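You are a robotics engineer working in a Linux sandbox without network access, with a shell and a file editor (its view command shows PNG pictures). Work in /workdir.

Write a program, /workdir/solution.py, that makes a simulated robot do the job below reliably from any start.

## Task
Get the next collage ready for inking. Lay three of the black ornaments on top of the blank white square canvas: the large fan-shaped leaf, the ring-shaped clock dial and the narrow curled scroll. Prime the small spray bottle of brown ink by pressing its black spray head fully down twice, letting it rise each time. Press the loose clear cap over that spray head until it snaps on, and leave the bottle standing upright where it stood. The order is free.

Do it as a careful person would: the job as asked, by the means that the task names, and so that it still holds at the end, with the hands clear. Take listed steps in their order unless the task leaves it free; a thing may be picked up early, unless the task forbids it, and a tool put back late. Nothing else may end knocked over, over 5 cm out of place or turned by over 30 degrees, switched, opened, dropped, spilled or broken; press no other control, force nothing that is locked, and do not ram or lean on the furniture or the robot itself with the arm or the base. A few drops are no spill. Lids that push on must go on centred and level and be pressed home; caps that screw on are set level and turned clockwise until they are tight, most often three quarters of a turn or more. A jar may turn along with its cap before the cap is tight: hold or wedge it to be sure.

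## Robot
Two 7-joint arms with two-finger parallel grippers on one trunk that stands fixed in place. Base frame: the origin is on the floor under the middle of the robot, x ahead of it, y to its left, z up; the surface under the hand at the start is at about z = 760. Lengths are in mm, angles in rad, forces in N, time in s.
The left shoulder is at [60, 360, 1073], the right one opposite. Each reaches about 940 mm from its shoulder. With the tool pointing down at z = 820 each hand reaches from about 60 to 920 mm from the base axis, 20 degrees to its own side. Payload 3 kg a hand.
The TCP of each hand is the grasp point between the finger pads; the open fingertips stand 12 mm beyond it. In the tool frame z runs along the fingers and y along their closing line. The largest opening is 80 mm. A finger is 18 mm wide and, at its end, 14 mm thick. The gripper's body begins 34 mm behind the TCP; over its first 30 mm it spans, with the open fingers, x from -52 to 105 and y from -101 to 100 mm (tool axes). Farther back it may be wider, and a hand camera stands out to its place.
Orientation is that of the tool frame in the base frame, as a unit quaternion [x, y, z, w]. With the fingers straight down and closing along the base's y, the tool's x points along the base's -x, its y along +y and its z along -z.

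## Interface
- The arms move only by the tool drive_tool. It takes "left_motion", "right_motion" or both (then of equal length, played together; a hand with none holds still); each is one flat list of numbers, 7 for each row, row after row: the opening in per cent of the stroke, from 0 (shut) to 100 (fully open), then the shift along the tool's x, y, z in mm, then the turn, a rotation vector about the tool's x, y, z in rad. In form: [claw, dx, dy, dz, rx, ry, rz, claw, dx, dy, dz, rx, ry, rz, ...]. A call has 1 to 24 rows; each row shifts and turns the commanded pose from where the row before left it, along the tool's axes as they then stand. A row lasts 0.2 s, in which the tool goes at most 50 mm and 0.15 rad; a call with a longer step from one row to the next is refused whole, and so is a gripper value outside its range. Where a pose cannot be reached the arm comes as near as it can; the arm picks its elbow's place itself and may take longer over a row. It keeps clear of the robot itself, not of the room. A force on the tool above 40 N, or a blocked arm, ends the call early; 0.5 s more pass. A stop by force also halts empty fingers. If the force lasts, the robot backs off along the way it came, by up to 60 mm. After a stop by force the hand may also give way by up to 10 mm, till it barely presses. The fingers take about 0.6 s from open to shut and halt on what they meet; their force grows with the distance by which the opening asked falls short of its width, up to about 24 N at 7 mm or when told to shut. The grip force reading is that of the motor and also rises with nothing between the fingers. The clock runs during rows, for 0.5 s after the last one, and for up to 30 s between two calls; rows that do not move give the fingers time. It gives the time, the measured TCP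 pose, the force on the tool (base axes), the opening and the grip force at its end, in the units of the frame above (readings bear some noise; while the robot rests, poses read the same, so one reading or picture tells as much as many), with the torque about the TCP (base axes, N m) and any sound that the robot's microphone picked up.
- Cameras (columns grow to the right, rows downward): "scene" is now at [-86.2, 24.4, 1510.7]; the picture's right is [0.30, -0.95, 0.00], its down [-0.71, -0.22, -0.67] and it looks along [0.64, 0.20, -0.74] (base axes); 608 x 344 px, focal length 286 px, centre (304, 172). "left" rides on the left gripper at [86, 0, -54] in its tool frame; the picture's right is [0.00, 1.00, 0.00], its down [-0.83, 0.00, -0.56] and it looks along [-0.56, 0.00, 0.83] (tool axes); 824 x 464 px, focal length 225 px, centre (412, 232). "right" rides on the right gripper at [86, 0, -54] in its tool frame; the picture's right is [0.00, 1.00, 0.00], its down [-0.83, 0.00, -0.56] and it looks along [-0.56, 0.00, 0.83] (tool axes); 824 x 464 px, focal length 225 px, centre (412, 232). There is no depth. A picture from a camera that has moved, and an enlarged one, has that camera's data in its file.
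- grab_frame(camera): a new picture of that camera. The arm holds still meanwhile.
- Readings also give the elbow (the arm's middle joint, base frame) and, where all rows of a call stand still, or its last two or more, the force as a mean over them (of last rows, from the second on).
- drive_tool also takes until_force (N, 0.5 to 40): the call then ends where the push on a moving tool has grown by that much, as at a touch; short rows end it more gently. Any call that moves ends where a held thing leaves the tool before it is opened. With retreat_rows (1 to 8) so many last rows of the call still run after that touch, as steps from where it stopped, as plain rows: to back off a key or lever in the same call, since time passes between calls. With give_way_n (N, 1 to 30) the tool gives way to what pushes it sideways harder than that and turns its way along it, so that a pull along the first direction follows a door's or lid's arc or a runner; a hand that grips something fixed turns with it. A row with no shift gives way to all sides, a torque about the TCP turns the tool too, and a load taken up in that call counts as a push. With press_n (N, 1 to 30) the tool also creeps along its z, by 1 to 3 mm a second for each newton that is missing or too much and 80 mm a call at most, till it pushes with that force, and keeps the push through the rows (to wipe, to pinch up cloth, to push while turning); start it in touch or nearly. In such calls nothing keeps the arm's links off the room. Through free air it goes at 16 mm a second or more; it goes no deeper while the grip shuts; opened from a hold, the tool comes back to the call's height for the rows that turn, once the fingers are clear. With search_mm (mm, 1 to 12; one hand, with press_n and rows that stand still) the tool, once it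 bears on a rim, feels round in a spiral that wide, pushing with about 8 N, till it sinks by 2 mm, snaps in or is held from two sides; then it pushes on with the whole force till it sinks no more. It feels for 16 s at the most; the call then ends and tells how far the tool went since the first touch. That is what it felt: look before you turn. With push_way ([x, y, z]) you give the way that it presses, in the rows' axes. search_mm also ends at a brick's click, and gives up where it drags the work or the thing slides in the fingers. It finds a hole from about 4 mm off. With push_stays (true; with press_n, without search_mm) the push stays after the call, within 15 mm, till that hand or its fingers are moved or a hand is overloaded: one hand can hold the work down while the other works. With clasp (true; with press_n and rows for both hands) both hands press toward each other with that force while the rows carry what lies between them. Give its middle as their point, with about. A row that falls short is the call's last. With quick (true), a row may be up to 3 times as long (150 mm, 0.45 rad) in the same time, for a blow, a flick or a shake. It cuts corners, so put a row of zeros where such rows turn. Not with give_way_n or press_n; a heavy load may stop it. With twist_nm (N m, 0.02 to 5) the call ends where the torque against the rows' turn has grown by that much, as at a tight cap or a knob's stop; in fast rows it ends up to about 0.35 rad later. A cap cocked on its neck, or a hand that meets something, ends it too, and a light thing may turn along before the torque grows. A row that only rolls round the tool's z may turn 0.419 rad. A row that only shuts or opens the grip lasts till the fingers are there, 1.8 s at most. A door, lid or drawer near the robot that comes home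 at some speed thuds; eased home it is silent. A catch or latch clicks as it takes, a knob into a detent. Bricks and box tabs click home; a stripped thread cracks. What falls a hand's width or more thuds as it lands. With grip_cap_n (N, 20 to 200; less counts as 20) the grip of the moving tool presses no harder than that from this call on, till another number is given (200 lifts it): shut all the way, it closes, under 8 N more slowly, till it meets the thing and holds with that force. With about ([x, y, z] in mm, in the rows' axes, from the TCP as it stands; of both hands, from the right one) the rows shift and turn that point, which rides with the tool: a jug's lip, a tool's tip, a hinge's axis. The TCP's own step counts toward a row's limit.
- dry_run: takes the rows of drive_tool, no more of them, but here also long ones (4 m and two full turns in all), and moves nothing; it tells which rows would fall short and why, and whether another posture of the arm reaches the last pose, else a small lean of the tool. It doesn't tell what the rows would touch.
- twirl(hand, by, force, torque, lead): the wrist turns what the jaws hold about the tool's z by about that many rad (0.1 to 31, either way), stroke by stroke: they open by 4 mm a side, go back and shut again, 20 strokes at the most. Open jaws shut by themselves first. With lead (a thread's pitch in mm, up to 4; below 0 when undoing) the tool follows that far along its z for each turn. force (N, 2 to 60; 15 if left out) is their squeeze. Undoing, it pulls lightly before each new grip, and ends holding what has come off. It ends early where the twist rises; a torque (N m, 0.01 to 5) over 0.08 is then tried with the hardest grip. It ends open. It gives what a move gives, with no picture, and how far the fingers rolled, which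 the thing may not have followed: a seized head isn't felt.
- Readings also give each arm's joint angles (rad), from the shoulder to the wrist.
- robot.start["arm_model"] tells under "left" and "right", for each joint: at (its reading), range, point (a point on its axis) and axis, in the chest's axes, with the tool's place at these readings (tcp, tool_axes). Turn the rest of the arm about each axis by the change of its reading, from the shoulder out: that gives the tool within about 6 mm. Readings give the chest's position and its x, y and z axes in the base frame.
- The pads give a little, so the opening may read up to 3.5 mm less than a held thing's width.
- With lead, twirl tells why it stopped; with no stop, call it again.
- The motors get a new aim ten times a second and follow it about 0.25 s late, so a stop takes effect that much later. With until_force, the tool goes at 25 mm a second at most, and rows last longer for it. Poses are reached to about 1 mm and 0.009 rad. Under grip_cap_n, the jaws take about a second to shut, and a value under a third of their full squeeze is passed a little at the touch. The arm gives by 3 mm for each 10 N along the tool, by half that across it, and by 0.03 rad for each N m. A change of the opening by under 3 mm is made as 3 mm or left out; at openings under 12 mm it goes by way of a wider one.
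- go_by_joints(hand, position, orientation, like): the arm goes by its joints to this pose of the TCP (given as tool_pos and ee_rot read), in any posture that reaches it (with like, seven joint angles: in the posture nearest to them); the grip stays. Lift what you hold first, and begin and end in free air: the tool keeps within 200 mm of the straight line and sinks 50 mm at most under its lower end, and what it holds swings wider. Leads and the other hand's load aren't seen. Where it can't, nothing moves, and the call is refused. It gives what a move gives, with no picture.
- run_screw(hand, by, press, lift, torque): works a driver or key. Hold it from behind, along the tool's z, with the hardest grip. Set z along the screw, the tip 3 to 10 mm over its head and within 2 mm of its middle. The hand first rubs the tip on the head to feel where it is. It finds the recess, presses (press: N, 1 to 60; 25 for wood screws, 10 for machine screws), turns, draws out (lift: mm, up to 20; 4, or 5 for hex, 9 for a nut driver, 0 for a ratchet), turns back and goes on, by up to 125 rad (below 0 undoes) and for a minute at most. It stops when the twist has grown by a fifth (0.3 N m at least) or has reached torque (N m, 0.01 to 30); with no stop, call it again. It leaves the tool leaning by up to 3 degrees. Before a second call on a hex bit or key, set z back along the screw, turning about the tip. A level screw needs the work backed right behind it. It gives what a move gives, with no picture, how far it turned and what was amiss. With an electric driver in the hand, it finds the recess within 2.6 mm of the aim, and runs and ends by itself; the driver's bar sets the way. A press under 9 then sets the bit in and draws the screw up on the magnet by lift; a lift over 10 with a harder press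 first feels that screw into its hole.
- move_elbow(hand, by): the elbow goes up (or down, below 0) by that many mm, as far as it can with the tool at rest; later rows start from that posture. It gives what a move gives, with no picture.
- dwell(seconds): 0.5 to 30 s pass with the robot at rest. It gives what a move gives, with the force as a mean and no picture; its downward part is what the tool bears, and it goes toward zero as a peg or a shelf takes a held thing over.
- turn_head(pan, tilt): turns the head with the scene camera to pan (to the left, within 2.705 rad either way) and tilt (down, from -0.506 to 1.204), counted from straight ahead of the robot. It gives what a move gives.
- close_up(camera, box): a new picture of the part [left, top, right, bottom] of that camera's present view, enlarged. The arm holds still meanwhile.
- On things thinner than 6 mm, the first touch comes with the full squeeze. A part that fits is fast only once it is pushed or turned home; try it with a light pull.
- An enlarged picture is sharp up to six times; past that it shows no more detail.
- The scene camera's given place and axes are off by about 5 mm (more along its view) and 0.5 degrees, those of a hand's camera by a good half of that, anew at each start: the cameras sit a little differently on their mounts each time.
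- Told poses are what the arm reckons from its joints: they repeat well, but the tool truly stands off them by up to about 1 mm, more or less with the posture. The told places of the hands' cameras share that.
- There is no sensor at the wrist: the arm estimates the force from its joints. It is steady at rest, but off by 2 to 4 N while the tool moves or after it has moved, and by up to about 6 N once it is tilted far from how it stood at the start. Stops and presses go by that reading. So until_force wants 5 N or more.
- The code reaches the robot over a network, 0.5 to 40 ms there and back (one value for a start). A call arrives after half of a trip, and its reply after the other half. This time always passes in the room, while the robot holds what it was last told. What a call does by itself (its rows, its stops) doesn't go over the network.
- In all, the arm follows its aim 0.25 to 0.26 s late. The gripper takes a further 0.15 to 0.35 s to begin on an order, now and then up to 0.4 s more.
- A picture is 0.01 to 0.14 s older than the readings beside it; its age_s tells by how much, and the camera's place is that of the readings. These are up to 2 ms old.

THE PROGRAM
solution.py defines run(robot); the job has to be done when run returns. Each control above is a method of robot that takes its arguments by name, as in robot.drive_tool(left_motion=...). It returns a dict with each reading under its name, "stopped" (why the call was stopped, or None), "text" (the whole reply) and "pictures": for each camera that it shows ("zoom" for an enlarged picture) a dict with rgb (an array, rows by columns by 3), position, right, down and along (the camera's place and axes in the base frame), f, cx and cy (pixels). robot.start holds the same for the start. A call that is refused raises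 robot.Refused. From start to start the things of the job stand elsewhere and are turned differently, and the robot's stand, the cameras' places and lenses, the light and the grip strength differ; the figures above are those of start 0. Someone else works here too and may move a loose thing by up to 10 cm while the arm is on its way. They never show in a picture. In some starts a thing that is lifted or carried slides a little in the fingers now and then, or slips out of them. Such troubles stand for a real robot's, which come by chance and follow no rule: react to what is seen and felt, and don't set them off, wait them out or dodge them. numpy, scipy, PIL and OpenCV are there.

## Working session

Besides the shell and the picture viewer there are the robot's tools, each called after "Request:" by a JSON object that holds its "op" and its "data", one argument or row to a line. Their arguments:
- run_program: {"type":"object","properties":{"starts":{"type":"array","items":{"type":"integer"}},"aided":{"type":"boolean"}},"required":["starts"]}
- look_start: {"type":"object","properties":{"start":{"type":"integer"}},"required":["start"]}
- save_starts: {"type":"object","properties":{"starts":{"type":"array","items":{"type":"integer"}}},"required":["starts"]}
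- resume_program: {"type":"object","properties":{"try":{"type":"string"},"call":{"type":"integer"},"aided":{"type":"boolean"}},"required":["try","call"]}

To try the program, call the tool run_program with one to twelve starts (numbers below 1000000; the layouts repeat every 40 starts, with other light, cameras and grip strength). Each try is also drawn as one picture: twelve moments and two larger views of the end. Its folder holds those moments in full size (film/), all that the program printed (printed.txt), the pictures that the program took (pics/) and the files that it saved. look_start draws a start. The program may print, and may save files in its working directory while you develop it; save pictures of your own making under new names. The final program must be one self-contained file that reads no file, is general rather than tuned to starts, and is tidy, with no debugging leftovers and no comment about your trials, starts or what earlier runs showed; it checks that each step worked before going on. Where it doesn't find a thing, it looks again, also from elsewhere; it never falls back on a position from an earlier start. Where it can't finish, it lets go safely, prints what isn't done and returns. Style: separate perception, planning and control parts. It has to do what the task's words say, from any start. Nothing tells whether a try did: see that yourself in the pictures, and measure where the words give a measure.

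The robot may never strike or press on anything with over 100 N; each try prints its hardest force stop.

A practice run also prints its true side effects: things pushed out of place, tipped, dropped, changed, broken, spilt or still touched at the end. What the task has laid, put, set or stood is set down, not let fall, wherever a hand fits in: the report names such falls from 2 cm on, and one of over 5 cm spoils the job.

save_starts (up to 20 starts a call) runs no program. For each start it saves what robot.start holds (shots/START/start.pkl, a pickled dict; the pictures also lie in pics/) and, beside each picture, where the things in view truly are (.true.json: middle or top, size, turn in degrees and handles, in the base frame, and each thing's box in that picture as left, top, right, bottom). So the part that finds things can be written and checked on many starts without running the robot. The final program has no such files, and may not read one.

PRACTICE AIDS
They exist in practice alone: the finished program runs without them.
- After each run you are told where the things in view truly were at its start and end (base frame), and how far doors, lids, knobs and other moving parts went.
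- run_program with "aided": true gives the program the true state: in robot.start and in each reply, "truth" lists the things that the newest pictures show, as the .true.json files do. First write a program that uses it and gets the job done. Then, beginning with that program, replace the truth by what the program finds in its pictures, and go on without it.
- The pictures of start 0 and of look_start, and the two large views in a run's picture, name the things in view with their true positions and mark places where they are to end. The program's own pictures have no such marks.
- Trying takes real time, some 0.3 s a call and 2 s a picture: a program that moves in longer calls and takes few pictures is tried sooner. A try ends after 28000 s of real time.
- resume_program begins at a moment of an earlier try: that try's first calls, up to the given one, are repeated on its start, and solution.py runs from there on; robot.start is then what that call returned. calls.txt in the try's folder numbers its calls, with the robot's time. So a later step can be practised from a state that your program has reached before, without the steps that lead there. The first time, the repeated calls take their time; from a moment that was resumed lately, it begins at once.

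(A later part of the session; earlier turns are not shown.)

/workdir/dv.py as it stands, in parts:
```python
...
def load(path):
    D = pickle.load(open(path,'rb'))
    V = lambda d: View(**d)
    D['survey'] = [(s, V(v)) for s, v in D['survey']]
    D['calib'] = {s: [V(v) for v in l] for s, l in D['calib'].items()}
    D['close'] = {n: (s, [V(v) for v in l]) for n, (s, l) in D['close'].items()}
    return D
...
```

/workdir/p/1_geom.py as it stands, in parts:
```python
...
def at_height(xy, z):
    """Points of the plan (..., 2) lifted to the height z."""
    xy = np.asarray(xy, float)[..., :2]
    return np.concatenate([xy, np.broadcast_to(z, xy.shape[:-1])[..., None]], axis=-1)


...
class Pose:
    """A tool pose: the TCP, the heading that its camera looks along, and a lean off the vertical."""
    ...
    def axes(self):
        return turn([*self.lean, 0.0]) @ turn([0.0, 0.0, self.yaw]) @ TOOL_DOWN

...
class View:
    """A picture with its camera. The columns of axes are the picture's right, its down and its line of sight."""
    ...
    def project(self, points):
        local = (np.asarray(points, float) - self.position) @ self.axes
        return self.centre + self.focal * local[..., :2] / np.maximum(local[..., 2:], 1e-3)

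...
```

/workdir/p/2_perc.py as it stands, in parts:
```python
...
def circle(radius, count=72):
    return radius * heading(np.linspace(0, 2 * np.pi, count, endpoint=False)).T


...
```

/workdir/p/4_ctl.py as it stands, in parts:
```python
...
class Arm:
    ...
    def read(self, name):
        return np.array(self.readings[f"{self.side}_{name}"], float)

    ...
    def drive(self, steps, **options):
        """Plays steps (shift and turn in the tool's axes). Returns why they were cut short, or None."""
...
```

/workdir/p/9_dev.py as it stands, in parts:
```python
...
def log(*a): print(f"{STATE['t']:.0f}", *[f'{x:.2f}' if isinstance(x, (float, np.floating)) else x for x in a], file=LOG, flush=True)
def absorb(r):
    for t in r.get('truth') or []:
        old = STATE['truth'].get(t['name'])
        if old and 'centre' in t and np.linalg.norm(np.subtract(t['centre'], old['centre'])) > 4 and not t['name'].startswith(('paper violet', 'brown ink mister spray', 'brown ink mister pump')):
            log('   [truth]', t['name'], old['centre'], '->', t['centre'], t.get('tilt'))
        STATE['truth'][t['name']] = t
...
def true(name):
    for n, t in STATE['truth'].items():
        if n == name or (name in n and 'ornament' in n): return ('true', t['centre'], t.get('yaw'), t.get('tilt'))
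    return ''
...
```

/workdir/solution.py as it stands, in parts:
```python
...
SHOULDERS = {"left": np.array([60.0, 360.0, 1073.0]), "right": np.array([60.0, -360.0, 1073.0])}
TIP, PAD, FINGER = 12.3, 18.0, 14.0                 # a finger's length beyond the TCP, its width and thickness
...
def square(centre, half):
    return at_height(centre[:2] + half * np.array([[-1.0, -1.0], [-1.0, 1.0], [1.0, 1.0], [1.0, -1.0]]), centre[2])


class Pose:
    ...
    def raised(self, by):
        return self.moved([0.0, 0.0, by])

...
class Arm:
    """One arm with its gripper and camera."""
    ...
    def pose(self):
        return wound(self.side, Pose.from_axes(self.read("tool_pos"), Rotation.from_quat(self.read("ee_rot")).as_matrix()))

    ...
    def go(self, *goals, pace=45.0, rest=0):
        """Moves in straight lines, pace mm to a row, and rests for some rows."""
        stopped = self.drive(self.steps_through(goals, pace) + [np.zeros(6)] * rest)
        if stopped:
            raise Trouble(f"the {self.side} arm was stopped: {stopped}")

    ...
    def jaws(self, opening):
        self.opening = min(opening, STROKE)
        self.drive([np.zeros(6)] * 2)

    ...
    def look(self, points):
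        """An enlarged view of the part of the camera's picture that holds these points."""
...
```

```bash
cd /workdir && cat p/3_plan.py p/9_dev.py && cat dv.py mont.py && cat src/x_ctl.py
```

```text
# ======================================================================
# Planning
# ======================================================================

Grip = namedtuple("Grip", "middle angle width cost")
Pick = namedtuple("Pick", "side pose pitch width opening rim")

YAWS = np.radians(np.arange(0, 360, 10))
PITCHES = (0.0, -0.12, 0.12, -0.24, 0.24)


def shortfall(room, wanted, least):
    """A cost that is 0 with all the room that is wanted, grows to 1, and is forbidding under the least."""
    return np.clip((wanted - room) / (wanted - least), 0, None) + 20.0 * (room < least)


def azimuth(side, points):
    away = np.asarray(points) - SHOULDERS[side]
    return np.arctan2(away[..., 1], away[..., 0])


def middle_yaw(side, points):
    """The heading of a hand at these points that has its last joint in the middle of its range."""
    return azimuth(side, points) + (-np.pi / 4 if side == "left" else np.pi / 4)


def wound(side, pose):
    """The pose with its heading counted the way round that the wrist can turn."""
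    middle = middle_yaw(side, pose.point)
    return Pose(pose.point, middle + wrap(pose.yaw - middle), pose.lean)


def reach(side, pose, points=None):
    """The room to spare, in mm, when an arm takes this pose, or its orientation at the given points."""
    points = pose.point if points is None else points
    along = pose.axes[:, 2]
    arm = points - 207.0 * along - SHOULDERS[side]
    height = arm @ along
    radius = np.linalg.norm(arm - np.multiply.outer(height, along), axis=-1) - 88.0
    stretched = 719.0 - np.hypot(radius, height)
    folded = np.minimum(np.hypot(radius, np.maximum(arm[..., 2], 0.0)) - 190.0, radius - 120.0)
    twisted = 150.0 * (2.65 - abs(wrap(pose.yaw - middle_yaw(side, points))))
    return np.min([stretched, folded, twisted], axis=0)


def bottle_gap(bottle, pose, points=None):
    """The gap between the bottle and the hand in this pose, or in its orientation at the given points."""
    points = pose.point if points is None else points
    if bottle is None:
        return np.full(points.shape[:-1], np.inf)
    axis = at_height(np.tile(bottle[:2], (7, 1)), np.linspace(TABLE_Z, HEAD_Z, 7))
    local = (axis - points[..., None, :]) @ pose.axes
    boxes = (([-52, -101, -300], [105, 101, -34]), ([-35, -66, -34], [35, 66, TIP]))
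    return np.min([np.linalg.norm(local - np.clip(local, low, high), axis=-1).min(axis=-1)
                   for low, high in boxes], axis=0) - BOTTLE_RADIUS


def tip_depth(pitch):
    """How far the lowest corner of the fingers lies under the TCP."""
    return TIP * np.cos(pitch) + PAD / 2 * abs(np.sin(pitch))


def finger_prints(width, opening):
    """Points of the plan that the fingers sweep between these openings, ahead and to the left of the TCP."""
    across = np.linspace(width / 2 + 1.0, opening / 2 + FINGER, 6)
    return np.array([(ahead, side * left) for ahead in np.linspace(-PAD / 2, PAD / 2, 5)
                     for left in across for side in (-1, 1)])


def pinch(rim, angle, offset):
    """Where flat pads meet an outline from both sides, and by how much their contacts miss each other."""
    local = rim @ turn2(angle)
    strip = local[abs(local[:, 0] - offset) <= PAD / 2]
    low, high = strip[:, 1].min(), strip[:, 1].max()
    one, other = strip[strip[:, 1] < low + 0.7, 0], strip[strip[:, 1] > high - 0.7, 0]
    return low, high, max(one.min() - other.max(), other.min() - one.max(), 0.0)


def grips_of(shape):
    """For each direction, the pinch of a shape that is the least upset by a small error."""
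    hull = densify(cv2.convexHull(shape.rim.astype(np.float32))[:, 0], 1.0)
    grips = []
    for angle in np.radians(np.arange(0, 180, 5)):
        options = []
        for offset in np.arange(-10.0, 11.0, 2.0):
            low, high, _ = pinch(shape.rim, angle, offset)
            near = np.array([pinch(rim, angle, offset + error) for rim in (shape.rim, hull) for error in (-3, 3)])
            cost = (abs(near[:, :2] - [low, high]).max() / 1.5 + 8 * near[:, 2].mean() / (high - low)
                    + abs(offset) / 10 + (high - low) / 25)
            options.append(Grip(turn2(angle) @ [offset, (low + high) / 2], angle, high - low, cost))
        grips.append(min(options, key=lambda grip: grip.cost))
    best = min(grip.cost for grip in grips)
    return [grip._replace(cost=grip.cost - best) for grip in grips
            if grip.width < STROKE - 11.0 and grip.cost < best + 3.0]


class Floor:
    """The free room in the plan round a place, between the ornaments that lie there."""

    def __init__(self, centre, ornaments):
        self.patch = Patch.around(centre, 160.0, 1.0)
        taken = np.zeros(self.patch.shape, bool)
        taken[0, 0] = True
        for ornament in ornaments:
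            taken |= self.patch.fill(cv2.convexHull(ornament.rim[:, :2].astype(np.float32))[:, 0])
        self.distance = signed_distance(taken, self.patch.step)

    def gap(self, points):
        return self.patch.sample(self.distance, points, outside=100.0).min(axis=-1)


def plan_place(pick, canvas, others, bottle, spacing=3.0):
    """The cost and pose of the best place on the canvas for a held ornament, as far into a corner as is safe."""
    floor = Floor(canvas.centre, others)
    steps = np.arange(-51.0, 52.0, spacing)
    slots = np.stack(np.meshgrid(steps, steps), axis=-1).reshape(-1, 2)
    points = at_height(canvas.centre[:2] + slots @ turn2(canvas.angle).T, Canvas.TOP + tip_depth(pick.pitch))
    fingers = finger_prints(pick.width, pick.width + 8.0)
    options = []
    for yaw in YAWS:
        pose = Pose.pitched(np.zeros(3), yaw, pick.pitch)
        rim = points[:, None, :2] + pick.rim[::5] @ turn2(yaw).T
        margin = canvas.margin(rim).min(axis=-1)
        inside = margin > 2.0
        if not inside.any():
            continue
        here, rim = points[inside], rim[inside]
        cost = (2 * shortfall(margin[inside], 9.0, 3.0) + 2 * shortfall(floor.gap(rim), 8.0, 2.0)
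                + shortfall(floor.gap(here[:, None, :2] + fingers @ turn2(yaw).T), 6.0, 1.5)
                + 2 * shortfall(reach(pick.side, pose, here), 35.0, 3.0)
                + 2 * shortfall(bottle_gap(bottle, pose, here), 30.0, 5.0)
                + 1.0 - np.linalg.norm(rim.mean(axis=1) - canvas.centre[:2], axis=-1) / 50.0
                + 0.03 * abs(wrap(yaw - pick.pose.yaw)))
        options.append((cost.min(), pose.moved(here[cost.argmin()])))
    return min(options, key=lambda option: option[0])


def plan_pick(ornament, canvas, others, bottle, failed, at_work):
    """The cost and the choice of arm, grip and lean that best carry an ornament to the canvas.

    Grips like those in failed are avoided, and the arm that is at work is preferred.
    """
    floor = Floor(ornament.centre, others)
    groups = {}
    for grip in grips_of(ornament.shape):
        middle = ornament.place(grip.middle[None])[0]
        ahead = ornament.spin @ heading(grip.angle)
        opening = min(grip.width + 16.0, STROKE)
        for yaw in np.arctan2(ahead[1], ahead[0]) + np.array([0.0, np.pi]):
            fingers = middle[:2] + finger_prints(grip.width, opening) @ turn2(yaw).T
            cost = (grip.cost + 2 * shortfall(floor.gap(fingers), 8.0, 0.5)
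                    + 12.0 * max(abs(ornament.tip @ heading(yaw)) - 0.05, 0.0)
                    + sum(2.0 for other in failed if abs(np.sin(yaw - other.pose.yaw)) < 0.3))
            rim = (ornament.rim[:, :2] - middle[:2]) @ turn2(yaw)
            for pitch in PITCHES:
                pose = Pose.pitched(middle, yaw, pitch).raised(tip_depth(pitch) - ornament.shape.thickness / 2)
                for side in SHOULDERS:
                    total = (cost + 7.0 * abs(pitch) + 2 * shortfall(reach(side, pose), 35.0, 3.0)
                             + 2 * shortfall(bottle_gap(bottle, pose), 30.0, 5.0) + 0.3 * (side != at_work)
                             + 0.03 * abs(wrap(yaw - middle_yaw(side, middle))))
                    pick = Pick(side, pose, pitch, grip.width, opening, rim)
                    groups.setdefault((side, pitch), []).append((total, pick))
    best = (np.inf, None)
    for cost, pick in sorted((min(group, key=lambda o: o[0]) for group in groups.values()), key=lambda o: o[0]):
        if cost < best[0]:
            best = min(best, (cost + plan_place(pick, canvas, others, bottle, 6.0)[0], pick), key=lambda o: o[0])
    return best


def plan_cap_pick(side, cap, bottle):
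    """The pose that grips the standing cap near its top with the hand clear of the bottle."""
    def cost(option):
        pose, pitch = option
        return (4.0 * abs(pitch) + shortfall(reach(side, pose), 40.0, 5.0)
                + shortfall(reach(side, pose, at_height(bottle, SPIGOT_Z + 20.0)), 40.0, 5.0)
                + 2 * shortfall(bottle_gap(bottle, pose), 35.0, 2.0))

    poses = [(Pose.pitched(at_height(cap, TABLE_Z + CAP_HEIGHT - 6.0), yaw, pitch), pitch)
             for yaw in YAWS for pitch in (0.0, -0.2, -0.4, -0.6)]
    return min(poses, key=cost)[0]


def plan_route(side, start, goal):
    """Poses from start to goal that swing round the shoulder, and so never come too near it."""
    goal = wound(side, goal)
    angles = azimuth(side, [start.point, goal.point])
    radii = np.linalg.norm((np.array([start.point, goal.point]) - SHOULDERS[side])[:, :2], axis=1)
    length = np.hypot(radii.max() * (angles[1] - angles[0]), radii[1] - radii[0])
    count = int(max(length / 43.0, abs(goal.yaw - start.yaw) / 0.135)) + 1
    route = []
    for share in np.arange(1, count + 1) / count:
        pose = start.toward(goal, share)
        pose.point[:2] = SHOULDERS[side][:2] + radii @ [1 - share, share] * heading(angles @ [1 - share, share])
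        route.append(pose)
    return route


def plan_carry_height(side, start, goal, bottle):
    """A low height to carry an ornament at, or the clear height where the way leads past the bottle."""
    low = max(TABLE_Z + 70.0, start.point[2] + 25.0)
    route = plan_route(side, start.at_z(low), goal.at_z(low))
    return low if min(bottle_gap(bottle, pose) for pose in route) > 25.0 else CLEAR_Z - 20.0


import pickle, time
np.set_printoptions(precision=2, suppress=True, legacy='1.25')
LOG = open('log.txt', 'w'); STATE = {'t': 0.0, 'truth': {}, 'views': []}
def log(*a): print(f"{STATE['t']:.0f}", *[f'{x:.2f}' if isinstance(x, (float, np.floating)) else x for x in a], file=LOG, flush=True)
def absorb(r):
    for t in r.get('truth') or []:
        old = STATE['truth'].get(t['name'])
        if old and 'centre' in t and np.linalg.norm(np.subtract(t['centre'], old['centre'])) > 4 and not t['name'].startswith(('paper violet', 'brown ink mister spray', 'brown ink mister pump')):
            log('   [truth]', t['name'], old['centre'], '->', t['centre'], t.get('tilt'))
        STATE['truth'][t['name']] = t
def note(arm):
    r = arm.readings; STATE['t'] = r['time_s']
    extra = [l[:150] for l in r['text'].split('\n') if 'reach' in l or l.startswith('heard')]
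    if extra or (r['stopped'] and 'as much as was asked' not in r['stopped']): log('   !!', arm.side, r[arm.side + '_tool_pos'], r['stopped'], extra)
def keep(reply, view):
    absorb(reply); STATE['views'].append(dict(position=view.position, axes=view.axes, focal=view.focal, centre=view.centre, t=STATE['t']))
    pickle.dump(STATE['views'], open('views.pkl', 'wb'))
    return view
def true(name):
    for n, t in STATE['truth'].items():
        if n == name or (name in n and 'ornament' in n): return ('true', t['centre'], t.get('yaw'), t.get('tilt'))
    return ''
def finish(): log('end')
import sys, pickle, glob, time
sys.path.insert(0,'/workdir/src')
from a_geom import *
def load(path):
    D = pickle.load(open(path,'rb'))
    V = lambda d: View(**d)
    D['survey'] = [(s, V(v)) for s, v in D['survey']]
    D['calib'] = {s: [V(v) for v in l] for s, l in D['calib'].items()}
    D['close'] = {n: (s, [V(v) for v in l]) for n, (s, l) in D['close'].items()}
    return D
def save(name, rgb):
    rgb = np.clip(rgb,0,255).astype(np.uint8)
    cv2.imwrite(name, np.ascontiguousarray(rgb[..., ::-1]) if rgb.ndim == 3 else rgb)
def gam(im, g=0.5): return 255 * (np.clip(im,0,255) / 255.) ** g
def tile(ims, cols):
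    ims=[np.dstack([i]*3) if i.ndim==2 else i for i in ims]
    h=max(i.shape[0] for i in ims);w=max(i.shape[1] for i in ims)
    M=np.zeros(((len(ims)+cols-1)//cols*h,cols*w,3),np.float32)
    for k,i in enumerate(ims): M[k//cols*h:k//cols*h+i.shape[0],k%cols*w:k%cols*w+i.shape[1]]=i
    return M
def lib(*names):
    g = dict(globals())
    for n in names: exec(compile(open(f'/workdir/src/{n}.py').read(), n, 'exec'), g)
    return g
RUNS = sorted(glob.glob('/workdir/runs/00[78]_start*/data.pkl'))
def tag(p): return p.split('start')[1].split('/')[0]
def loadc(p):
    D = load(p); C = pickle.load(open('/workdir/calib.pkl','rb')); t = tag(p)
    D['survey'] = [(s, v.corrected(C[t,s])) for s, v in D['survey']]
    D['close'] = {n: (s, [v.corrected(C[t,s]) for v in l]) for n, (s, l) in D['close'].items()}
    return D
def stretch(im):
    lo,hi=np.percentile(im,[0.5,99.5]); return (im-lo)/(hi-lo)*255
import sys,cv2,numpy as np
def mont(files,cols,out,scale=1.0):
    ims=[cv2.imread(f) for f in files]
    ims=[cv2.resize(i,None,fx=scale,fy=scale,interpolation=cv2.INTER_CUBIC if scale>1 else cv2.INTER_AREA) for i in ims]
    h=max(i.shape[0] for i in ims);w=max(i.shape[1] for i in ims)
    rows=(len(ims)+cols-1)//cols
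    M=np.zeros((rows*h,cols*w,3),np.uint8)
    for k,i in enumerate(ims):
        M[k//cols*h:k//cols*h+i.shape[0],k%cols*w:k%cols*w+i.shape[1]]=i
    cv2.imwrite(out,M)
if __name__=='__main__':
    mont(sys.argv[4:],int(sys.argv[2]),sys.argv[1],float(sys.argv[3]))


LOG = open('log.txt', 'w')
def say(*a): print(*a, file=LOG, flush=True)

def wind(side, pose):
    az = np.arctan2(*(pose.point - SHOULDERS[side])[1::-1])
    mid = az + (-0.785 if side == 'left' else 0.785)
    return Pose(pose.point, mid + wrap(pose.yaw - mid), pose.lean)

class Arm:
    def __init__(self, robot, side, shared):
        self.robot, self.side, self.shared = robot, side, shared
        self.claw = 100.0
        self.mount_error = np.zeros(6)
        view = View.from_picture((robot.start if side in robot.start.get('pictures', {}) else robot.grab_frame(camera=side))['pictures'][side])
        pose = self.pose
        self.mount = pose.axes.T @ (view.position - pose.point), pose.axes.T @ view.axes
        self.lens = view
    @property
    def r(self): return self.shared['r']
    @property
    def pose(self):
        return wind(self.side, Pose.from_axes(self.r[self.side + '_tool_pos'], Rotation.from_quat(self.r[self.side + '_ee_rot']).as_matrix()))
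    @property
    def force(self): return np.array(self.r[self.side + '_ft_force'])
    @property
    def width(self): return self.r[self.side + '_width']
    def drive(self, rows, **kw):
        for i in range(0, len(rows), 24):
            r = self.shared['r'] = self.robot.drive_tool(**{self.side + '_motion': [float(v) for row in rows[i:i + 24] for v in row]}, **kw)
            if r['stopped']: break
            if 'out of reach' in r['text']: say('REACH', [l for l in r['text'].split('\n') if 'reach' in l])
        return r
    def go(self, *goals, step=45.0, rest=0, **kw):
        rows, here = [], self.pose
        for goal in goals:
            goal = wind(self.side, goal)
            ang = abs(goal.yaw - here.yaw) + np.linalg.norm(goal.lean - here.lean)
            n = max(1, int(np.ceil(max(np.linalg.norm(goal.point - here.point) / step, ang / 0.14))))
            for i in range(n):
                a, b = here.toward(goal, i / n), here.toward(goal, (i + 1) / n)
                rows.append([self.claw, *(a.axes.T @ (b.point - a.point)), *Rotation.from_matrix(a.axes.T @ b.axes).as_rotvec()])
            here = goal
        return self.drive(rows + [[self.claw, 0, 0, 0, 0, 0, 0]] * rest, **kw)
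    def settle(self, goal, tol=0.3):
        for _ in range(4):
            if np.linalg.norm(self.pose.point - goal.point) < tol: break
            self.go(goal, rest=1)
    def still(self, n=2, **kw): return self.drive([[self.claw, 0, 0, 0, 0, 0, 0]] * n, **kw)
    def dz(self, d, n=1, **kw): return self.drive([[self.claw, 0, 0, d / n, 0, 0, 0]] * n, **kw)
    def eye_at(self, eye, yaw, lean=(0, 0)):
        pose = Pose(eye, yaw, lean)
        return pose.moved(-pose.axes @ self.mount[0])
    def look(self, points):
        pose = self.pose
        cam = View(None, pose.point + pose.axes @ self.mount[0], pose.axes @ self.mount[1], self.lens.focal, self.lens.centre)
        px = cam.project(points)
        size = np.array([824., 464.])
        lo, hi = np.clip(px.min(0), 0, size), np.clip(px.max(0), 0, size)
        half = size / 2 * max(np.max((hi - lo) / size), 1 / 6)
        mid = np.clip((lo + hi) / 2, half, size - half)
        r = self.robot.close_up(camera=self.side, box=[int(round(v)) for v in (*(mid - half), *(mid + half))])
        self.shared['r'] = {**self.shared['r'], 'truth': r.get('truth', [])}
        return View.from_picture(r['pictures']['zoom']).corrected(self.mount_error)

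def square(c, half, z):
    return at_height(np.array(c[:2]) + np.array([[-1, -1], [-1, 1], [1, 1], [1, -1]]) * half, z)
def brief(arm, tag):
    r = arm.r; s = arm.side
    extra = [l[:100] for l in r['text'].split('\n') if not l.startswith(('time_s', 'left_', 'right_', 'chest', 'head pan', 'left joints', 'right joints', 'truth', 'stopped'))]
    say(tag, 'p', r[s + '_tool_pos'], 'F', r[s + '_ft_force'], 'w', r[s + '_width'], 'g', r[s + '_gripper_force'], (r['stopped'] or '')[:70], extra or '')
def truth(r, name):
    for t in r['truth']:
        if t['name'] == name or (name in t['name'] and 'ornament' in t['name']): return t
PARK = {'left': Pose([330, 520, 1080]), 'right': Pose([330, -520, 1080])}
```

```bash
cd /workdir && ls runs/016_start4/pics | sed -n '195,225p' | tr '\n' ' '; echo; sed -n '168,180p' runs/016_start4/calls.txt | cut -c1-220; grep -n -m1 -A14 'pick dial' runs/016_start4/log.txt | cut -c1-260
```

```text
1206_zoom.json 1206_zoom.png 1208_zoom.json 1208_zoom.png 1210_zoom.json 1210_zoom.png 1212_zoom.json 1212_zoom.png 1217_zoom.json 1217_zoom.png 1219_zoom.json 1219_zoom.png 121_zoom.json 121_zoom.png 1221_zoom.json 1221_zoom.png 1224_zoom.json 1224_zoom.png 1227_zoom.json 1227_zoom.png 1229_zoom.json 1229_zoom.png 1231_zoom.json 1231_zoom.png 1237_zoom.json 1237_zoom.png 1240_zoom.json 1240_zoom.png 1242_zoom.json 1242_zoom.png 1244_zoom.json 
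168 249.5 s close_up
169 251.6 s drive_tool
170 251.6 s close_up
171 253.3 s drive_tool
172 257.2 s drive_tool
173 257.2 s close_up
174 259.1 s drive_tool
175 261.1 s drive_tool
176 261.8 s drive_tool
177 263.0 s drive_tool
178 263.7 s drive_tool
179 264.9 s drive_tool
180 265.7 s drive_tool
81:252 pick dial 0.06 left [662.2  186.4  771.65] 5.24 0.00 57.58 172.08
82-257 again (array([-0.11, -0.29,  0.  ]), 0.6213117186571597)
83-261 touch True [ 0.7  -0.5   2.55] 761.90 0.50
84-262 backed 762.80 -0.80
85-263    !! left [687.7, 193.1, 933.6] stopped in row 1 (left hand): the force on the tool passed its limit at 2402 N (the readings are from after the stop); the commanded pose is now the measured one ['heard: thud']
86-263 gripped 0.00 57.58 921.30 -34.00
87-264    !! left [696.6, 196.7, 947.0] stopped in row 1 (left hand): the arm was blocked; the commanded pose is now the measured one ['heard: thud, thud, thud, thud']
88-264 TROUBLE lay the left arm was stopped: stopped in row 1 (left hand): the arm was blocked; the commanded pose is now the measured one
89-267    [truth] acanthus leaf ornament [682.0, 122.0, 764.0] -> [1010.0, -303.0, 767.0] 10
90-267    [truth] clock dial ornament [662.0, 187.0, 763.0] -> [435.0, -363.0, 806.0] 81
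91-267    [truth] scroll ornament [700.0, 42.0, 763.0] -> [910.0, -601.0, 762.0] 0
92-267    [truth] stout mushroom cut-out [709.0, 269.0, 761.0] -> [741.0, 266.0, 761.0] 2
93-267    [truth] tall mushroom cut-out [734.0, 274.0, 761.0] -> [765.0, 272.0, 760.0] 0
94-267    [truth] scalloped mini frame [879.0, 117.0, 763.0] -> [886.0, 134.0, 762.0] 0
95-267    [truth] scalloped mini frame [886.0, 134.0, 762.0] -> [981.0, 192.0, 762.0] 0
```

View /workdir/runs/016_start4/pics/204_zoom.png

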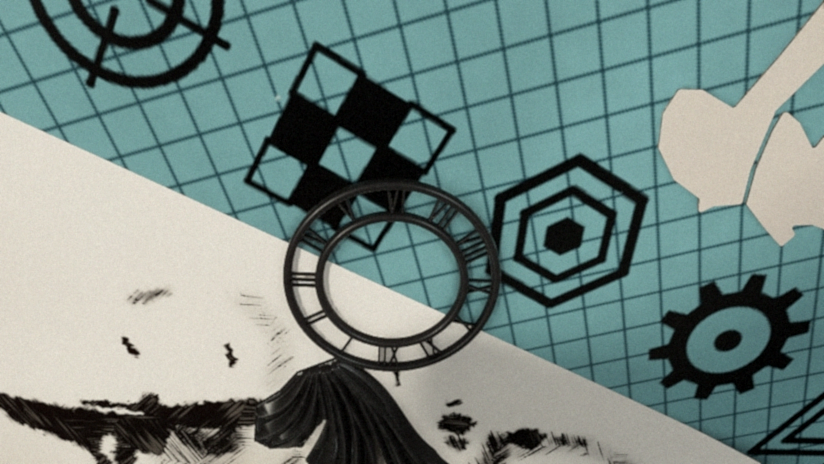

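```bash
cd /workdir && du -sh runs && ls runs/016_start4 | head; python - <<'E'
import os,re
d='/workdir/runs/016_start4/pics'
n=0
for f in os.listdir(d):
    k=int(f.split('_')[0])
    if k>216: os.remove(os.path.join(d,f)); n+=1
print(n)
E
cat shots/4/pics/*scene*.true.json 2>/dev/null | python -c "
import json,sys
d=json.load(sys.stdin)
for t in (d if isinstance(d,list) else d.get('things',d)):
    print(str(t)[:230])
" | head -50
```

```text
1.2G	runs
calls.txt
film
film.png
log.txt
pics
printed.txt
solution.py
views.pkl
1804
{'name': 'acanthus leaf ornament', 'centre': [682.0, 122.0, 764.0], 'size': [71.0, 69.0, 5.0], 'yaw': -90.0, 'tilt': 0, 'foot_top_z': [761.0, 766.0], 'box': [191, 119, 209, 133]}
{'name': 'blank canvas', 'centre': [334.0, 102.0, 768.0], 'size': [150.0, 150.0, 17.0], 'yaw': 2.0, 'tilt': 0, 'foot_top_z': [760.0, 777.0], 'box': [192, 173, 251, 231]}
{'name': 'clock dial ornament', 'centre': [662.0, 187.0, 763.0], 'size': [58.0, 58.0, 3.0], 'yaw': 10.0, 'tilt': 1, 'foot_top_z': [761.0, 764.0], 'box': [175, 128, 191, 140]}
{'name': 'scroll ornament', 'centre': [700.0, 42.0, 763.0], 'size': [37.0, 60.0, 4.0], 'yaw': -90.0, 'tilt': 0, 'foot_top_z': [761.0, 765.0], 'box': [216, 112, 224, 123]}
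{'name': 'brown ink mister spray head', 'centre': [420.0, -70.0, 859.0], 'moves': 'slides', 'axis': [0.0, 0.0, -1.0], 'now': -0.0, 'shut_open': [0.0, 5.0]}
{'name': 'brown ink mister pump collar', 'centre': [420.0, -70.0, 806.0], 'size': [27.0, 27.0, 83.0], 'yaw': -90.0, 'tilt': 0, 'foot_top_z': [765.0, 848.0], 'box': [260, 148, 269, 159]}
{'name': 'teal ink mister spray head', 'centre': [580.0, -380.0, 859.0], 'moves': 'slides', 'axis': [0.0, 0.0, -1.0], 'now': -0.0, 'shut_open': [0.0, 5.0]}
{'name': 'teal ink mister clear overcap', 'centre': [580.0, -380.0, 856.0], 'size': [26.0, 24.0, 31.0], 'yaw': -90.0, 'tilt': 0, 'foot_top_z': [841.0, 872.0]}
{'name': 'teal ink mister pump collar', 'centre': [580.0, -380.0, 806.0], 'size': [27.0, 27.0, 83.0], 'yaw': -90.0, 'tilt': 0, 'foot_top_z': [765.0, 848.0], 'box': [329, 93, 337, 105]}
{'name': 'brown ink mister', 'centre': [420.0, -70.0, 797.0], 'size': [30.0, 30.0, 74.0], 'yaw': -90.0, 'tilt': 0, 'foot_top_z': [760.0, 834.0], 'box': [260, 154, 271, 168]}
{'name': 'paper violet', 'centre': [616.0, 328.0, 789.0], 'size': [29.0, 29.0, 9.0], 'yaw': -90.0, 'tilt': 0, 'foot_top_z': [784.0, 793.0], 'box': [135, 145, 144, 152]}
{'name': 'keyhole ornament', 'centre': [650.0, -150.0, 763.0], 'size': [27.0, 24.0, 4.0], 'yaw': -90.0, 'tilt': 0, 'foot_top_z': [761.0, 765.0]}
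{'name': 'filigree diamond ornament', 'centre': [650.0, -210.0, 762.0], 'size': [37.0, 36.0, 3.0], 'yaw': -90.0, 'tilt': 0, 'foot_top_z': [761.0, 764.0], 'box': [281, 107, 290, 113]}
{'name': 'brown ink mister clear overcap', 'centre': [390.0, -170.0, 775.0], 'size': [26.0, 24.0, 31.0], 'yaw': -90.0, 'tilt': 0, 'foot_top_z': [760.0, 791.0]}
{'name': 'paper violet', 'centre': [558.0, 342.0, 789.0], 'size': [28.0, 30.0, 9.0], 'yaw': -90.0, 'tilt': 0, 'foot_top_z': [784.0, 793.0], 'box': [131, 159, 140, 166]}
{'name': 'paper violet', 'centre': [593.0, 371.0, 789.0], 'size': [29.0, 30.0, 8.0], 'yaw': -90.0, 'tilt': 0, 'foot_top_z': [784.0, 793.0], 'box': [122, 153, 131, 161]}
```

```bash
cd /workdir && mkdir -p x && cat > x/head.py <<'E'

def begin(robot):
    start = dict(robot.start)
    pics = dict(start.get('pictures') or {})
    for side in SHOULDERS:
        if side not in pics:
            r = robot.grab_frame(camera=side); pics[side] = r['pictures'][side]; absorb(r)
    start['pictures'] = pics
    class R:
        def __getattr__(self, n): return getattr(robot, n)
    r = R(); r.start = start
    return r
def brief(arm, tag):
    r = arm.readings; s = arm.side
    log(tag, 'p', r[s + '_tool_pos'], 'tip', round(r[s + '_tool_pos'][2] - TIP, 1), 'F', r[s + '_ft_force'], 'w', r[s + '_width'], 'g', r[s + '_gripper_force'], (r['stopped'] or '')[:70])
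def peek(arm, name, half=50):
    arm.look(square(arm.pose.point - [0, 0, 12], half))
    log('   ', name, true(name), [t.get('foot_top_z') for n, t in STATE['truth'].items() if name in n])
E
cat > xb.sh <<'E'
#!/bin/bash
cd /workdir; cat p/[1-5]_*.py p/9_dev.py x/head.py x/$1.py > solution.py; python -m py_compile solution.py
E
chmod +x xb.sh
cat > x/g1.py <<'E'

def run(robot):
    robot = begin(robot)
    arm = Arm(robot, 'left'); arm.opening = 73.6
    brief(arm, 'start'); peek(arm, 'dial')
    for w in (66, 62, 59, 56, 53, 50):
        arm.jaws(w); brief(arm, f'ask {w}'); peek(arm, 'dial')
        if arm.readings['stopped']: return
    arm.go(arm.pose.raised(25), pace=6); brief(arm, 'lifted'); peek(arm, 'dial')
E
./xb.sh g1
```

```text
(no output)
```

Request:
{"op": "resume_program", "data": {
  "try": "016_start4",
  "call": 176,
  "aided": true
}}

```text
start 4: the program ran to its end; ended at 267 s after 11 calls; force stops 1, the hardest at 55 N; side effects: dial ornament is still touched; picture: runs/017_start4/film.png
truly, at the start (base frame, mm): acanthus leaf ornament middle [682.0, 122.0, 764.0], turned -90.0 degrees; blank canvas middle [334.0, 102.0, 768.0], turned 2.0 degrees; clock dial ornament middle [662.0, 187.0, 763.0], turned 10.0 degrees; scroll ornament middle [700.0, 42.0, 763.0], turned -90.0 degrees; brown ink mister spray head middle [420.0, -70.0, 859.0], slid to -0.0 (shut 0.0, open 5.0); brown ink mister pump collar middle [420.0, -70.0, 806.0], turned -90.0 degrees; teal ink mister spray head middle [580.0, -380.0, 859.0], slid to -0.0 (shut 0.0, open 5.0); teal ink mister clear overcap middle [580.0, -380.0, 856.0], turned -90.0 degrees; teal ink mister pump collar middle [580.0, -380.0, 806.0], turned -90.0 degrees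; brown ink mister middle [420.0, -70.0, 797.0], turned -90.0 degrees; paper violet middle [616.0, 328.0, 789.0], turned -90.0 degrees; keyhole ornament middle [650.0, -150.0, 763.0], turned -90.0 degrees; filigree diamond ornament middle [650.0, -210.0, 762.0], turned -90.0 degrees; brown ink mister clear overcap middle [390.0, -170.0, 775.0], turned -90.0 degrees; paper violet middle [558.0, 342.0, 789.0], turned -90.0 degrees; paper violet middle [593.0, 371.0, 789.0], turned -90.0 degrees
truly, at the end (base frame, mm): acanthus leaf ornament middle [682.0, 122.0, 764.0], turned -90.0 degrees; blank canvas middle [334.0, 102.0, 768.0], turned 2.0 degrees; clock dial ornament middle [661.0, 188.0, 762.0], turned 8.0 degrees; scroll ornament middle [700.0, 42.0, 763.0], turned -90.0 degrees; brown ink mister pump collar middle [419.0, -72.0, 806.0], turned -91.0 degrees; stout mushroom cut-out middle [709.0, 269.0, 761.0], turned -90.0 degrees; tall mushroom cut-out middle [734.0, 274.0, 761.0], turned -90.0 degrees; paint-stained paper sheet middle [684.0, 80.0, 762.0], its own corners [[532.0, 180.0, 761.0], [540.0, -30.0, 761.0], [828.0, -14.0, 778.0], [829.0, 190.0, 765.0]], 100% lying open; tiny paper flower middle [761.0, 275.0, 763.0], turned -90.0 degrees; cloud cut-out middle [688.0, 332.0, 760.0], turned -90.0 degrees; thin toadstool cut-out middle [769.0, 285.0, 761.0], turned -90.0 degrees; paper violet middle [616.0, 328.0, 789.0], turned -90.0 degrees; label cut-out middle [795.0, 277.0, 762.0], turned -90.0 degrees; water mister middle [788.0, 53.0, 776.0], turned 23.0 degrees; paper violet middle [558.0, 342.0, 789.0], turned -90.0 degrees; paper violet middle [639.0, 376.0, 789.0], turned -90.0 degrees
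truly, parts that move: brown ink mister spray head slides from 0 (shut) to 5 (open) mm: -0 at the start, -0 to 5 on the way, -0 at the end; teal ink mister spray head slides from 0 (shut) to 5 (open) mm: -0 at the start, -0 to -0 on the way, -0 at the end; water mister spray head slides from 0 (shut) to 5 (open) mm: -0 at the start, -0 to -0 on the way, -0 at the end
```

```bash
cd /workdir && cut -c1-250 runs/017_start4/log.txt | head -40; ls runs/017_start4/pics runs/017_start4/film | tr '\n' ' '
```

```text
0 start p [662.7, 185.8, 775.6] tip 763.30 F [1.6, -0.9, -0.8] w 74.10 g 0.00 
0     dial ('true', [662.0, 187.0, 763.0], 10.0, 1) [[761.0, 764.0]]
263 ask 66 p [662.7, 185.9, 775.5] tip 763.20 F [1.4, -0.7, -0.7] w 66.00 g 0.20 
263     dial ('true', [662.0, 187.0, 763.0], 10.0, 1) [[761.0, 764.0]]
265 ask 62 p [662.7, 185.9, 775.5] tip 763.20 F [1.4, -0.9, -0.7] w 61.90 g 0.00 
265     dial ('true', [662.0, 187.0, 763.0], 10.0, 1) [[761.0, 764.0]]
266 ask 59 p [662.7, 185.9, 775.5] tip 763.20 F [1.5, -0.8, -0.8] w 59.20 g 0.10 
266     dial ('true', [662.0, 187.0, 763.0], 10.0, 1) [[761.0, 764.0]]
267    !! left [662.3, 186.6, 775.9] stopped in row 2 (left hand): the force on the tool passed its limit at 55 N (the readings are from after the stop); the commanded pose is now the measured one []
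267 ask 56 p [662.3, 186.6, 775.9] tip 763.60 F [1.6, -0.9, -0.3] w 56.40 g 0.00 stopped in row 2 (left hand): the force on the tool passed its limit a
267     dial ('true', [661.0, 188.0, 762.0], 8.0, 0) [[761.0, 764.0]]
runs/017_start4/film: 00_0s.png 01_18s.png 02_41s.png 03_61s.png 04_80s.png 05_97s.png 06_115s.png 07_138s.png 08_166s.png 09_201s.png 10_238s.png 11_267s.png  runs/017_start4/pics: 209_left.json 209_left.png 210_right.json 210_right.png 211_zoom.json 211_zoom.png 213_zoom.json 213_zoom.png 215_zoom.json 215_zoom.png 218_zoom.json 218_zoom.png 220_zoom.json 220_zoom.png 
```

```bash
cd /workdir && python mont.py v/a.png 2 0.9 runs/017_start4/pics/{211,215,218,220}_zoom.png
```

```text
(no output)
```

View /workdir/v/a.png

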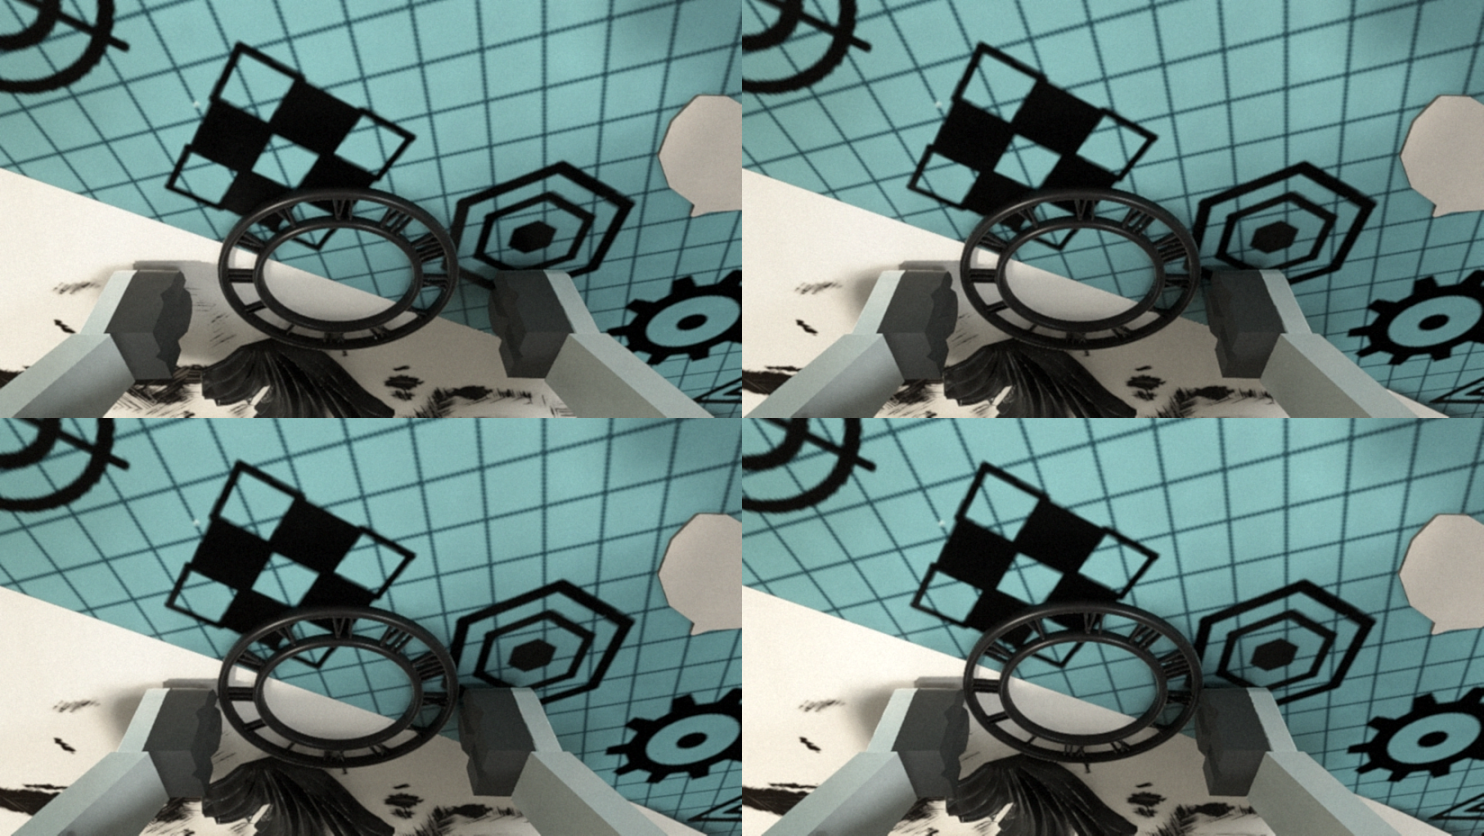

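```bash
cd /workdir && cat > lib.py <<'E'
import glob, pickle, json, os, sys
import numpy as np, cv2
G = {}
src = ''.join(open(f).read() for f in sorted(glob.glob('/workdir/p/[1-5]_*.py')))
exec(compile(src, 'p', 'exec'), globals())
def log(*a): print(*a)
def true(*a): return ''
def pic(path):
    j = json.load(open(path.replace('.png', '.json')))
    return j, cv2.imread(path)[..., ::-1].copy()
def run_views(run):
    meta = pickle.load(open(f'/workdir/runs/{run}/views.pkl', 'rb'))
    files = sorted(glob.glob(f'/workdir/runs/{run}/pics/*_zoom.png'), key=lambda f: int(os.path.basename(f).split('_')[0]))
    out = []
    for f, m in zip(files, meta):
        v = View(cv2.imread(f)[..., ::-1].copy(), m['position'], m['axes'], m['focal'], m['centre']); v.t = m['t']; v.file = f; out.append(v)
    return out
def save(name, rgb):
    rgb = np.clip(rgb,0,255).astype(np.uint8)
    cv2.imwrite(name, np.ascontiguousarray(rgb[..., ::-1]) if rgb.ndim == 3 else rgb)
def gam(im, g=0.5): return 255 * (np.clip(im,0,255) / 255.) ** g
def tile(ims, cols):
    ims=[np.dstack([i]*3) if i.ndim==2 else i for i in ims]
    h=max(i.shape[0] for i in ims);w=max(i.shape[1] for i in ims)
    M=np.zeros(((len(ims)+cols-1)//cols*h,cols*w,3),np.float32)
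    for k,i in enumerate(ims): M[k//cols*h:k//cols*h+i.shape[0],k%cols*w:k%cols*w+i.shape[1]]=i
    return M
np.set_printoptions(precision=2, suppress=True, legacy='1.25')
E
grep calib runs/016_start4/log.txt | head -2
cat > t4.py <<'E'
from lib import *
V = run_views('017_start4'); v = V[3]
import re
line = [l for l in open('runs/016_start4/log.txt') if 'calib' in l][0]
err = np.array(re.search(r'\[(.*)\]', line).group(1).split(), float); print(err)
im = gam(v.rgb, 0.6).astype(np.uint8)
S=2
im = cv2.resize(im, None, fx=S, fy=S, interpolation=cv2.INTER_CUBIC)
pose = Pose([662.7, 185.9, 775.5], 5.24)
def draw(P, c):
    cv2.polylines(im, [np.round(v.project(P)*S*16).astype(np.int32)], True, c, 1, cv2.LINE_AA, shift=4)
for s in (-1, 1):
    for z in (12.3, 0):
        draw(pose.point + np.array([[9, s*29.6, z], [9, s*43.6, z], [-9, s*43.6, z], [-9, s*29.6, z]]) @ pose.axes.T, (255,0,0) if z else (255,255,0))
draw(at_height(circle(28.8) + [662,187], 762.5), (0,255,0))
save('v/a.png', im[250:850, 200:1450])
E
python t4.py
```

```text
18 calib [ 0.64 -0.61  0.11 -0.    0.    0.  ] 3793 0.15
53 calib [-0.85 -0.11  6.67 -0.01  0.    0.  ] 5033 0.18
[ 0.64 -0.61  0.11 -0.    0.    0.  ]
```

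View /workdir/v/a.png

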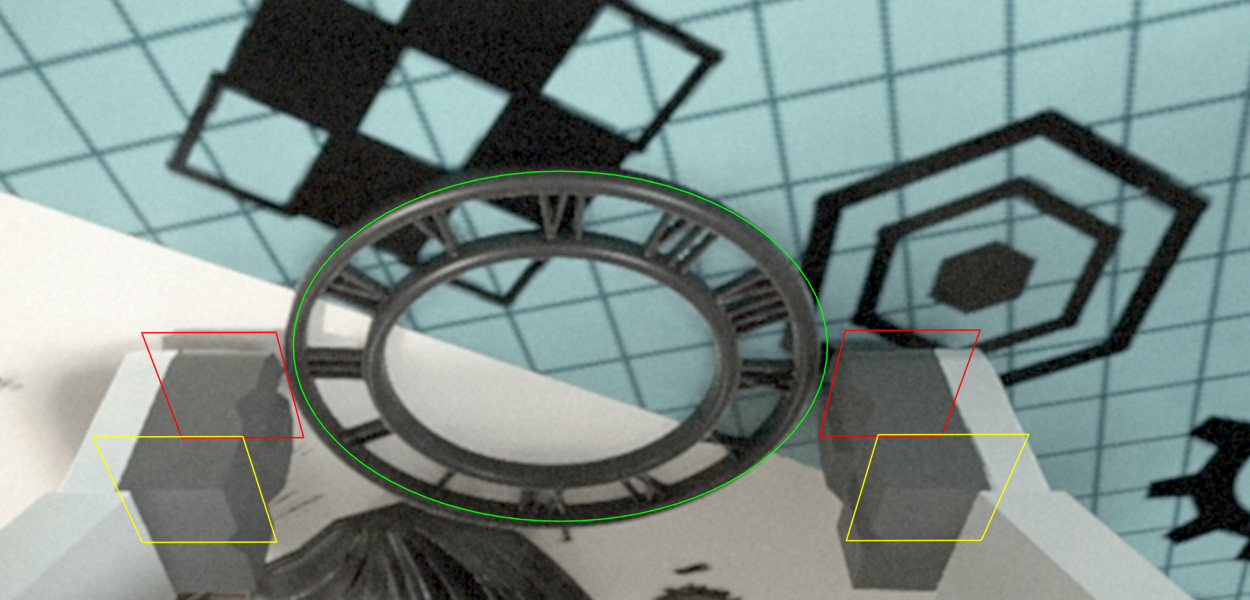

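```bash
cd /workdir && cat > x/g2.py <<'E'

def run(robot):
    robot = begin(robot)
    arm = Arm(robot, 'left'); arm.opening = 73.6
    arm.drive([np.zeros(6)] * 2)
    brief(arm, 'start')
    arm.jaws(63)
    base = arm.pose
    for k in range(6):
        arm.drive([[0, 0, 0.5, 0, 0, 0], np.zeros(6), np.zeros(6)]); brief(arm, f'down {k}')
        if arm.push > 2.5: break
    peek(arm, 'dial')
    for w in (59, 56, 53, 50):
        arm.jaws(w); brief(arm, f'ask {w}')
        if arm.readings['stopped']: peek(arm, 'dial'); return
    peek(arm, 'dial')
    arm.go(arm.pose.raised(25), pace=6); brief(arm, 'lifted'); peek(arm, 'dial')
E
./xb.sh g2
```

```text
(no output)
```

Request:
{"op": "resume_program", "data": {
  "try": "016_start4",
  "call": 176,
  "aided": true
}}

```text
start 4: the program ran to its end; ended at 276 s after 17 calls; force stops 0; side effects: dial ornament is still touched; picture: runs/018_start4/film.png
truly, at the start (base frame, mm): acanthus leaf ornament middle [682.0, 122.0, 764.0], turned -90.0 degrees; blank canvas middle [334.0, 102.0, 768.0], turned 2.0 degrees; clock dial ornament middle [662.0, 187.0, 763.0], turned 10.0 degrees; scroll ornament middle [700.0, 42.0, 763.0], turned -90.0 degrees; brown ink mister spray head middle [420.0, -70.0, 859.0], slid to -0.0 (shut 0.0, open 5.0); brown ink mister pump collar middle [420.0, -70.0, 806.0], turned -90.0 degrees; teal ink mister spray head middle [580.0, -380.0, 859.0], slid to -0.0 (shut 0.0, open 5.0); teal ink mister clear overcap middle [580.0, -380.0, 856.0], turned -90.0 degrees; teal ink mister pump collar middle [580.0, -380.0, 806.0], turned -90.0 degrees; brown ink mister middle [420.0, -70.0, 797.0], turned -90.0 degrees; paper violet middle [616.0, 328.0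, 789.0], turned -90.0 degrees; keyhole ornament middle [650.0, -150.0, 763.0], turned -90.0 degrees; filigree diamond ornament middle [650.0, -210.0, 762.0], turned -90.0 degrees; brown ink mister clear overcap middle [390.0, -170.0, 775.0], turned -90.0 degrees; paper violet middle [558.0, 342.0, 789.0], turned -90.0 degrees; paper violet middle [593.0, 371.0, 789.0], turned -90.0 degrees
truly, at the end (base frame, mm): acanthus leaf ornament middle [683.0, 123.0, 764.0], turned -90.0 degrees; blank canvas middle [334.0, 102.0, 768.0], turned 2.0 degrees; clock dial ornament middle [662.0, 187.0, 786.0], turned 11.0 degrees; scroll ornament middle [701.0, 43.0, 763.0], turned -91.0 degrees; brown ink mister pump collar middle [419.0, -72.0, 806.0], turned -91.0 degrees; stout mushroom cut-out middle [709.0, 269.0, 761.0], turned -90.0 degrees; paint-stained paper sheet middle [686.0, 81.0, 762.0], its own corners [[535.0, 183.0, 761.0], [540.0, -27.0, 761.0], [828.0, -15.0, 778.0], [831.0, 190.0, 765.0]], 100% lying open; tall mushroom cut-out middle [734.0, 274.0, 761.0], turned -90.0 degrees; tiny paper flower middle [761.0, 275.0, 763.0], turned -90.0 degrees; paper violet middle [616.0, 328.0, 789.0], turned -90.0 degrees; thin toadstool cut-out middle [769.0, 285.0, 761.0], turned -90.0 degrees; cloud cut-out middle [688.0, 332.0, 760.0], turned -90.0 degrees; label cut-out middle [795.0, 277.0, 762.0], turned -90.0 degrees; water mister middle [789.0, 53.0, 776.0], turned 22.0 degrees; paper violet middle [558.0, 342.0, 789.0], turned -90.0 degrees; paper violet middle [639.0, 376.0, 789.0], turned -90.0 degrees
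truly, parts that move: brown ink mister spray head slides from 0 (shut) to 5 (open) mm: -0 at the start, -0 to -0 on the way, -0 at the end; teal ink mister spray head slides from 0 (shut) to 5 (open) mm: -0 at the start, -0 to -0 on the way, -0 at the end
```

```bash
cd /workdir && cut -c1-220 $(ls -d runs/* | tail -1)/log.txt | head -40
```

```text
263 start p [662.7, 185.8, 775.5] tip 763.20 F [1.5, -0.8, -0.8] w 74.10 g 0.00 
265 down 0 p [662.9, 185.9, 773.9] tip 761.60 F [1.5, -0.6, -0.8] w 62.90 g 0.10 
266 down 1 p [662.9, 185.8, 774.0] tip 761.70 F [1.4, -0.6, -0.9] w 62.90 g 0.00 
267 down 2 p [662.9, 185.9, 773.9] tip 761.60 F [1.6, -0.6, 1.5] w 62.90 g 0.10 
268 down 3 p [662.9, 185.9, 773.9] tip 761.60 F [1.6, -0.5, 1.6] w 62.90 g 0.10 
270 down 4 p [663.1, 185.8, 773.8] tip 761.50 F [0.9, -0.1, 3.6] w 62.90 g 0.80 
270     dial ('true', [662.0, 187.0, 763.0], 10.0, 1) [[761.0, 764.0]]
271 ask 59 p [662.4, 185.7, 774.3] tip 762.00 F [0.8, -0.6, 3.4] w 59.20 g 0.20 
272 ask 56 p [662.4, 185.6, 774.3] tip 762.00 F [0.3, -0.7, 2.9] w 56.40 g 17.60 
273 ask 53 p [662.4, 185.7, 774.3] tip 762.00 F [-0.1, -1.1, 2.7] w 56.40 g 24.70 
274 ask 50 p [662.6, 185.8, 774.3] tip 762.00 F [0.6, 0.5, 2.8] w 55.80 g 38.70 
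274     dial ('true', [661.0, 187.0, 762.0], 11.0, 0) [[761.0, 764.0]]
276 lifted p [663.0, 186.0, 798.0] tip 785.70 F [2.1, 1.3, -1.4] w 55.80 g 38.80 
276    [truth] clock dial ornament [661.0, 187.0, 762.0] -> [662.0, 187.0, 786.0] 0
276     dial ('true', [662.0, 187.0, 786.0], 11.0, 0) [[785.0, 788.0]]
```

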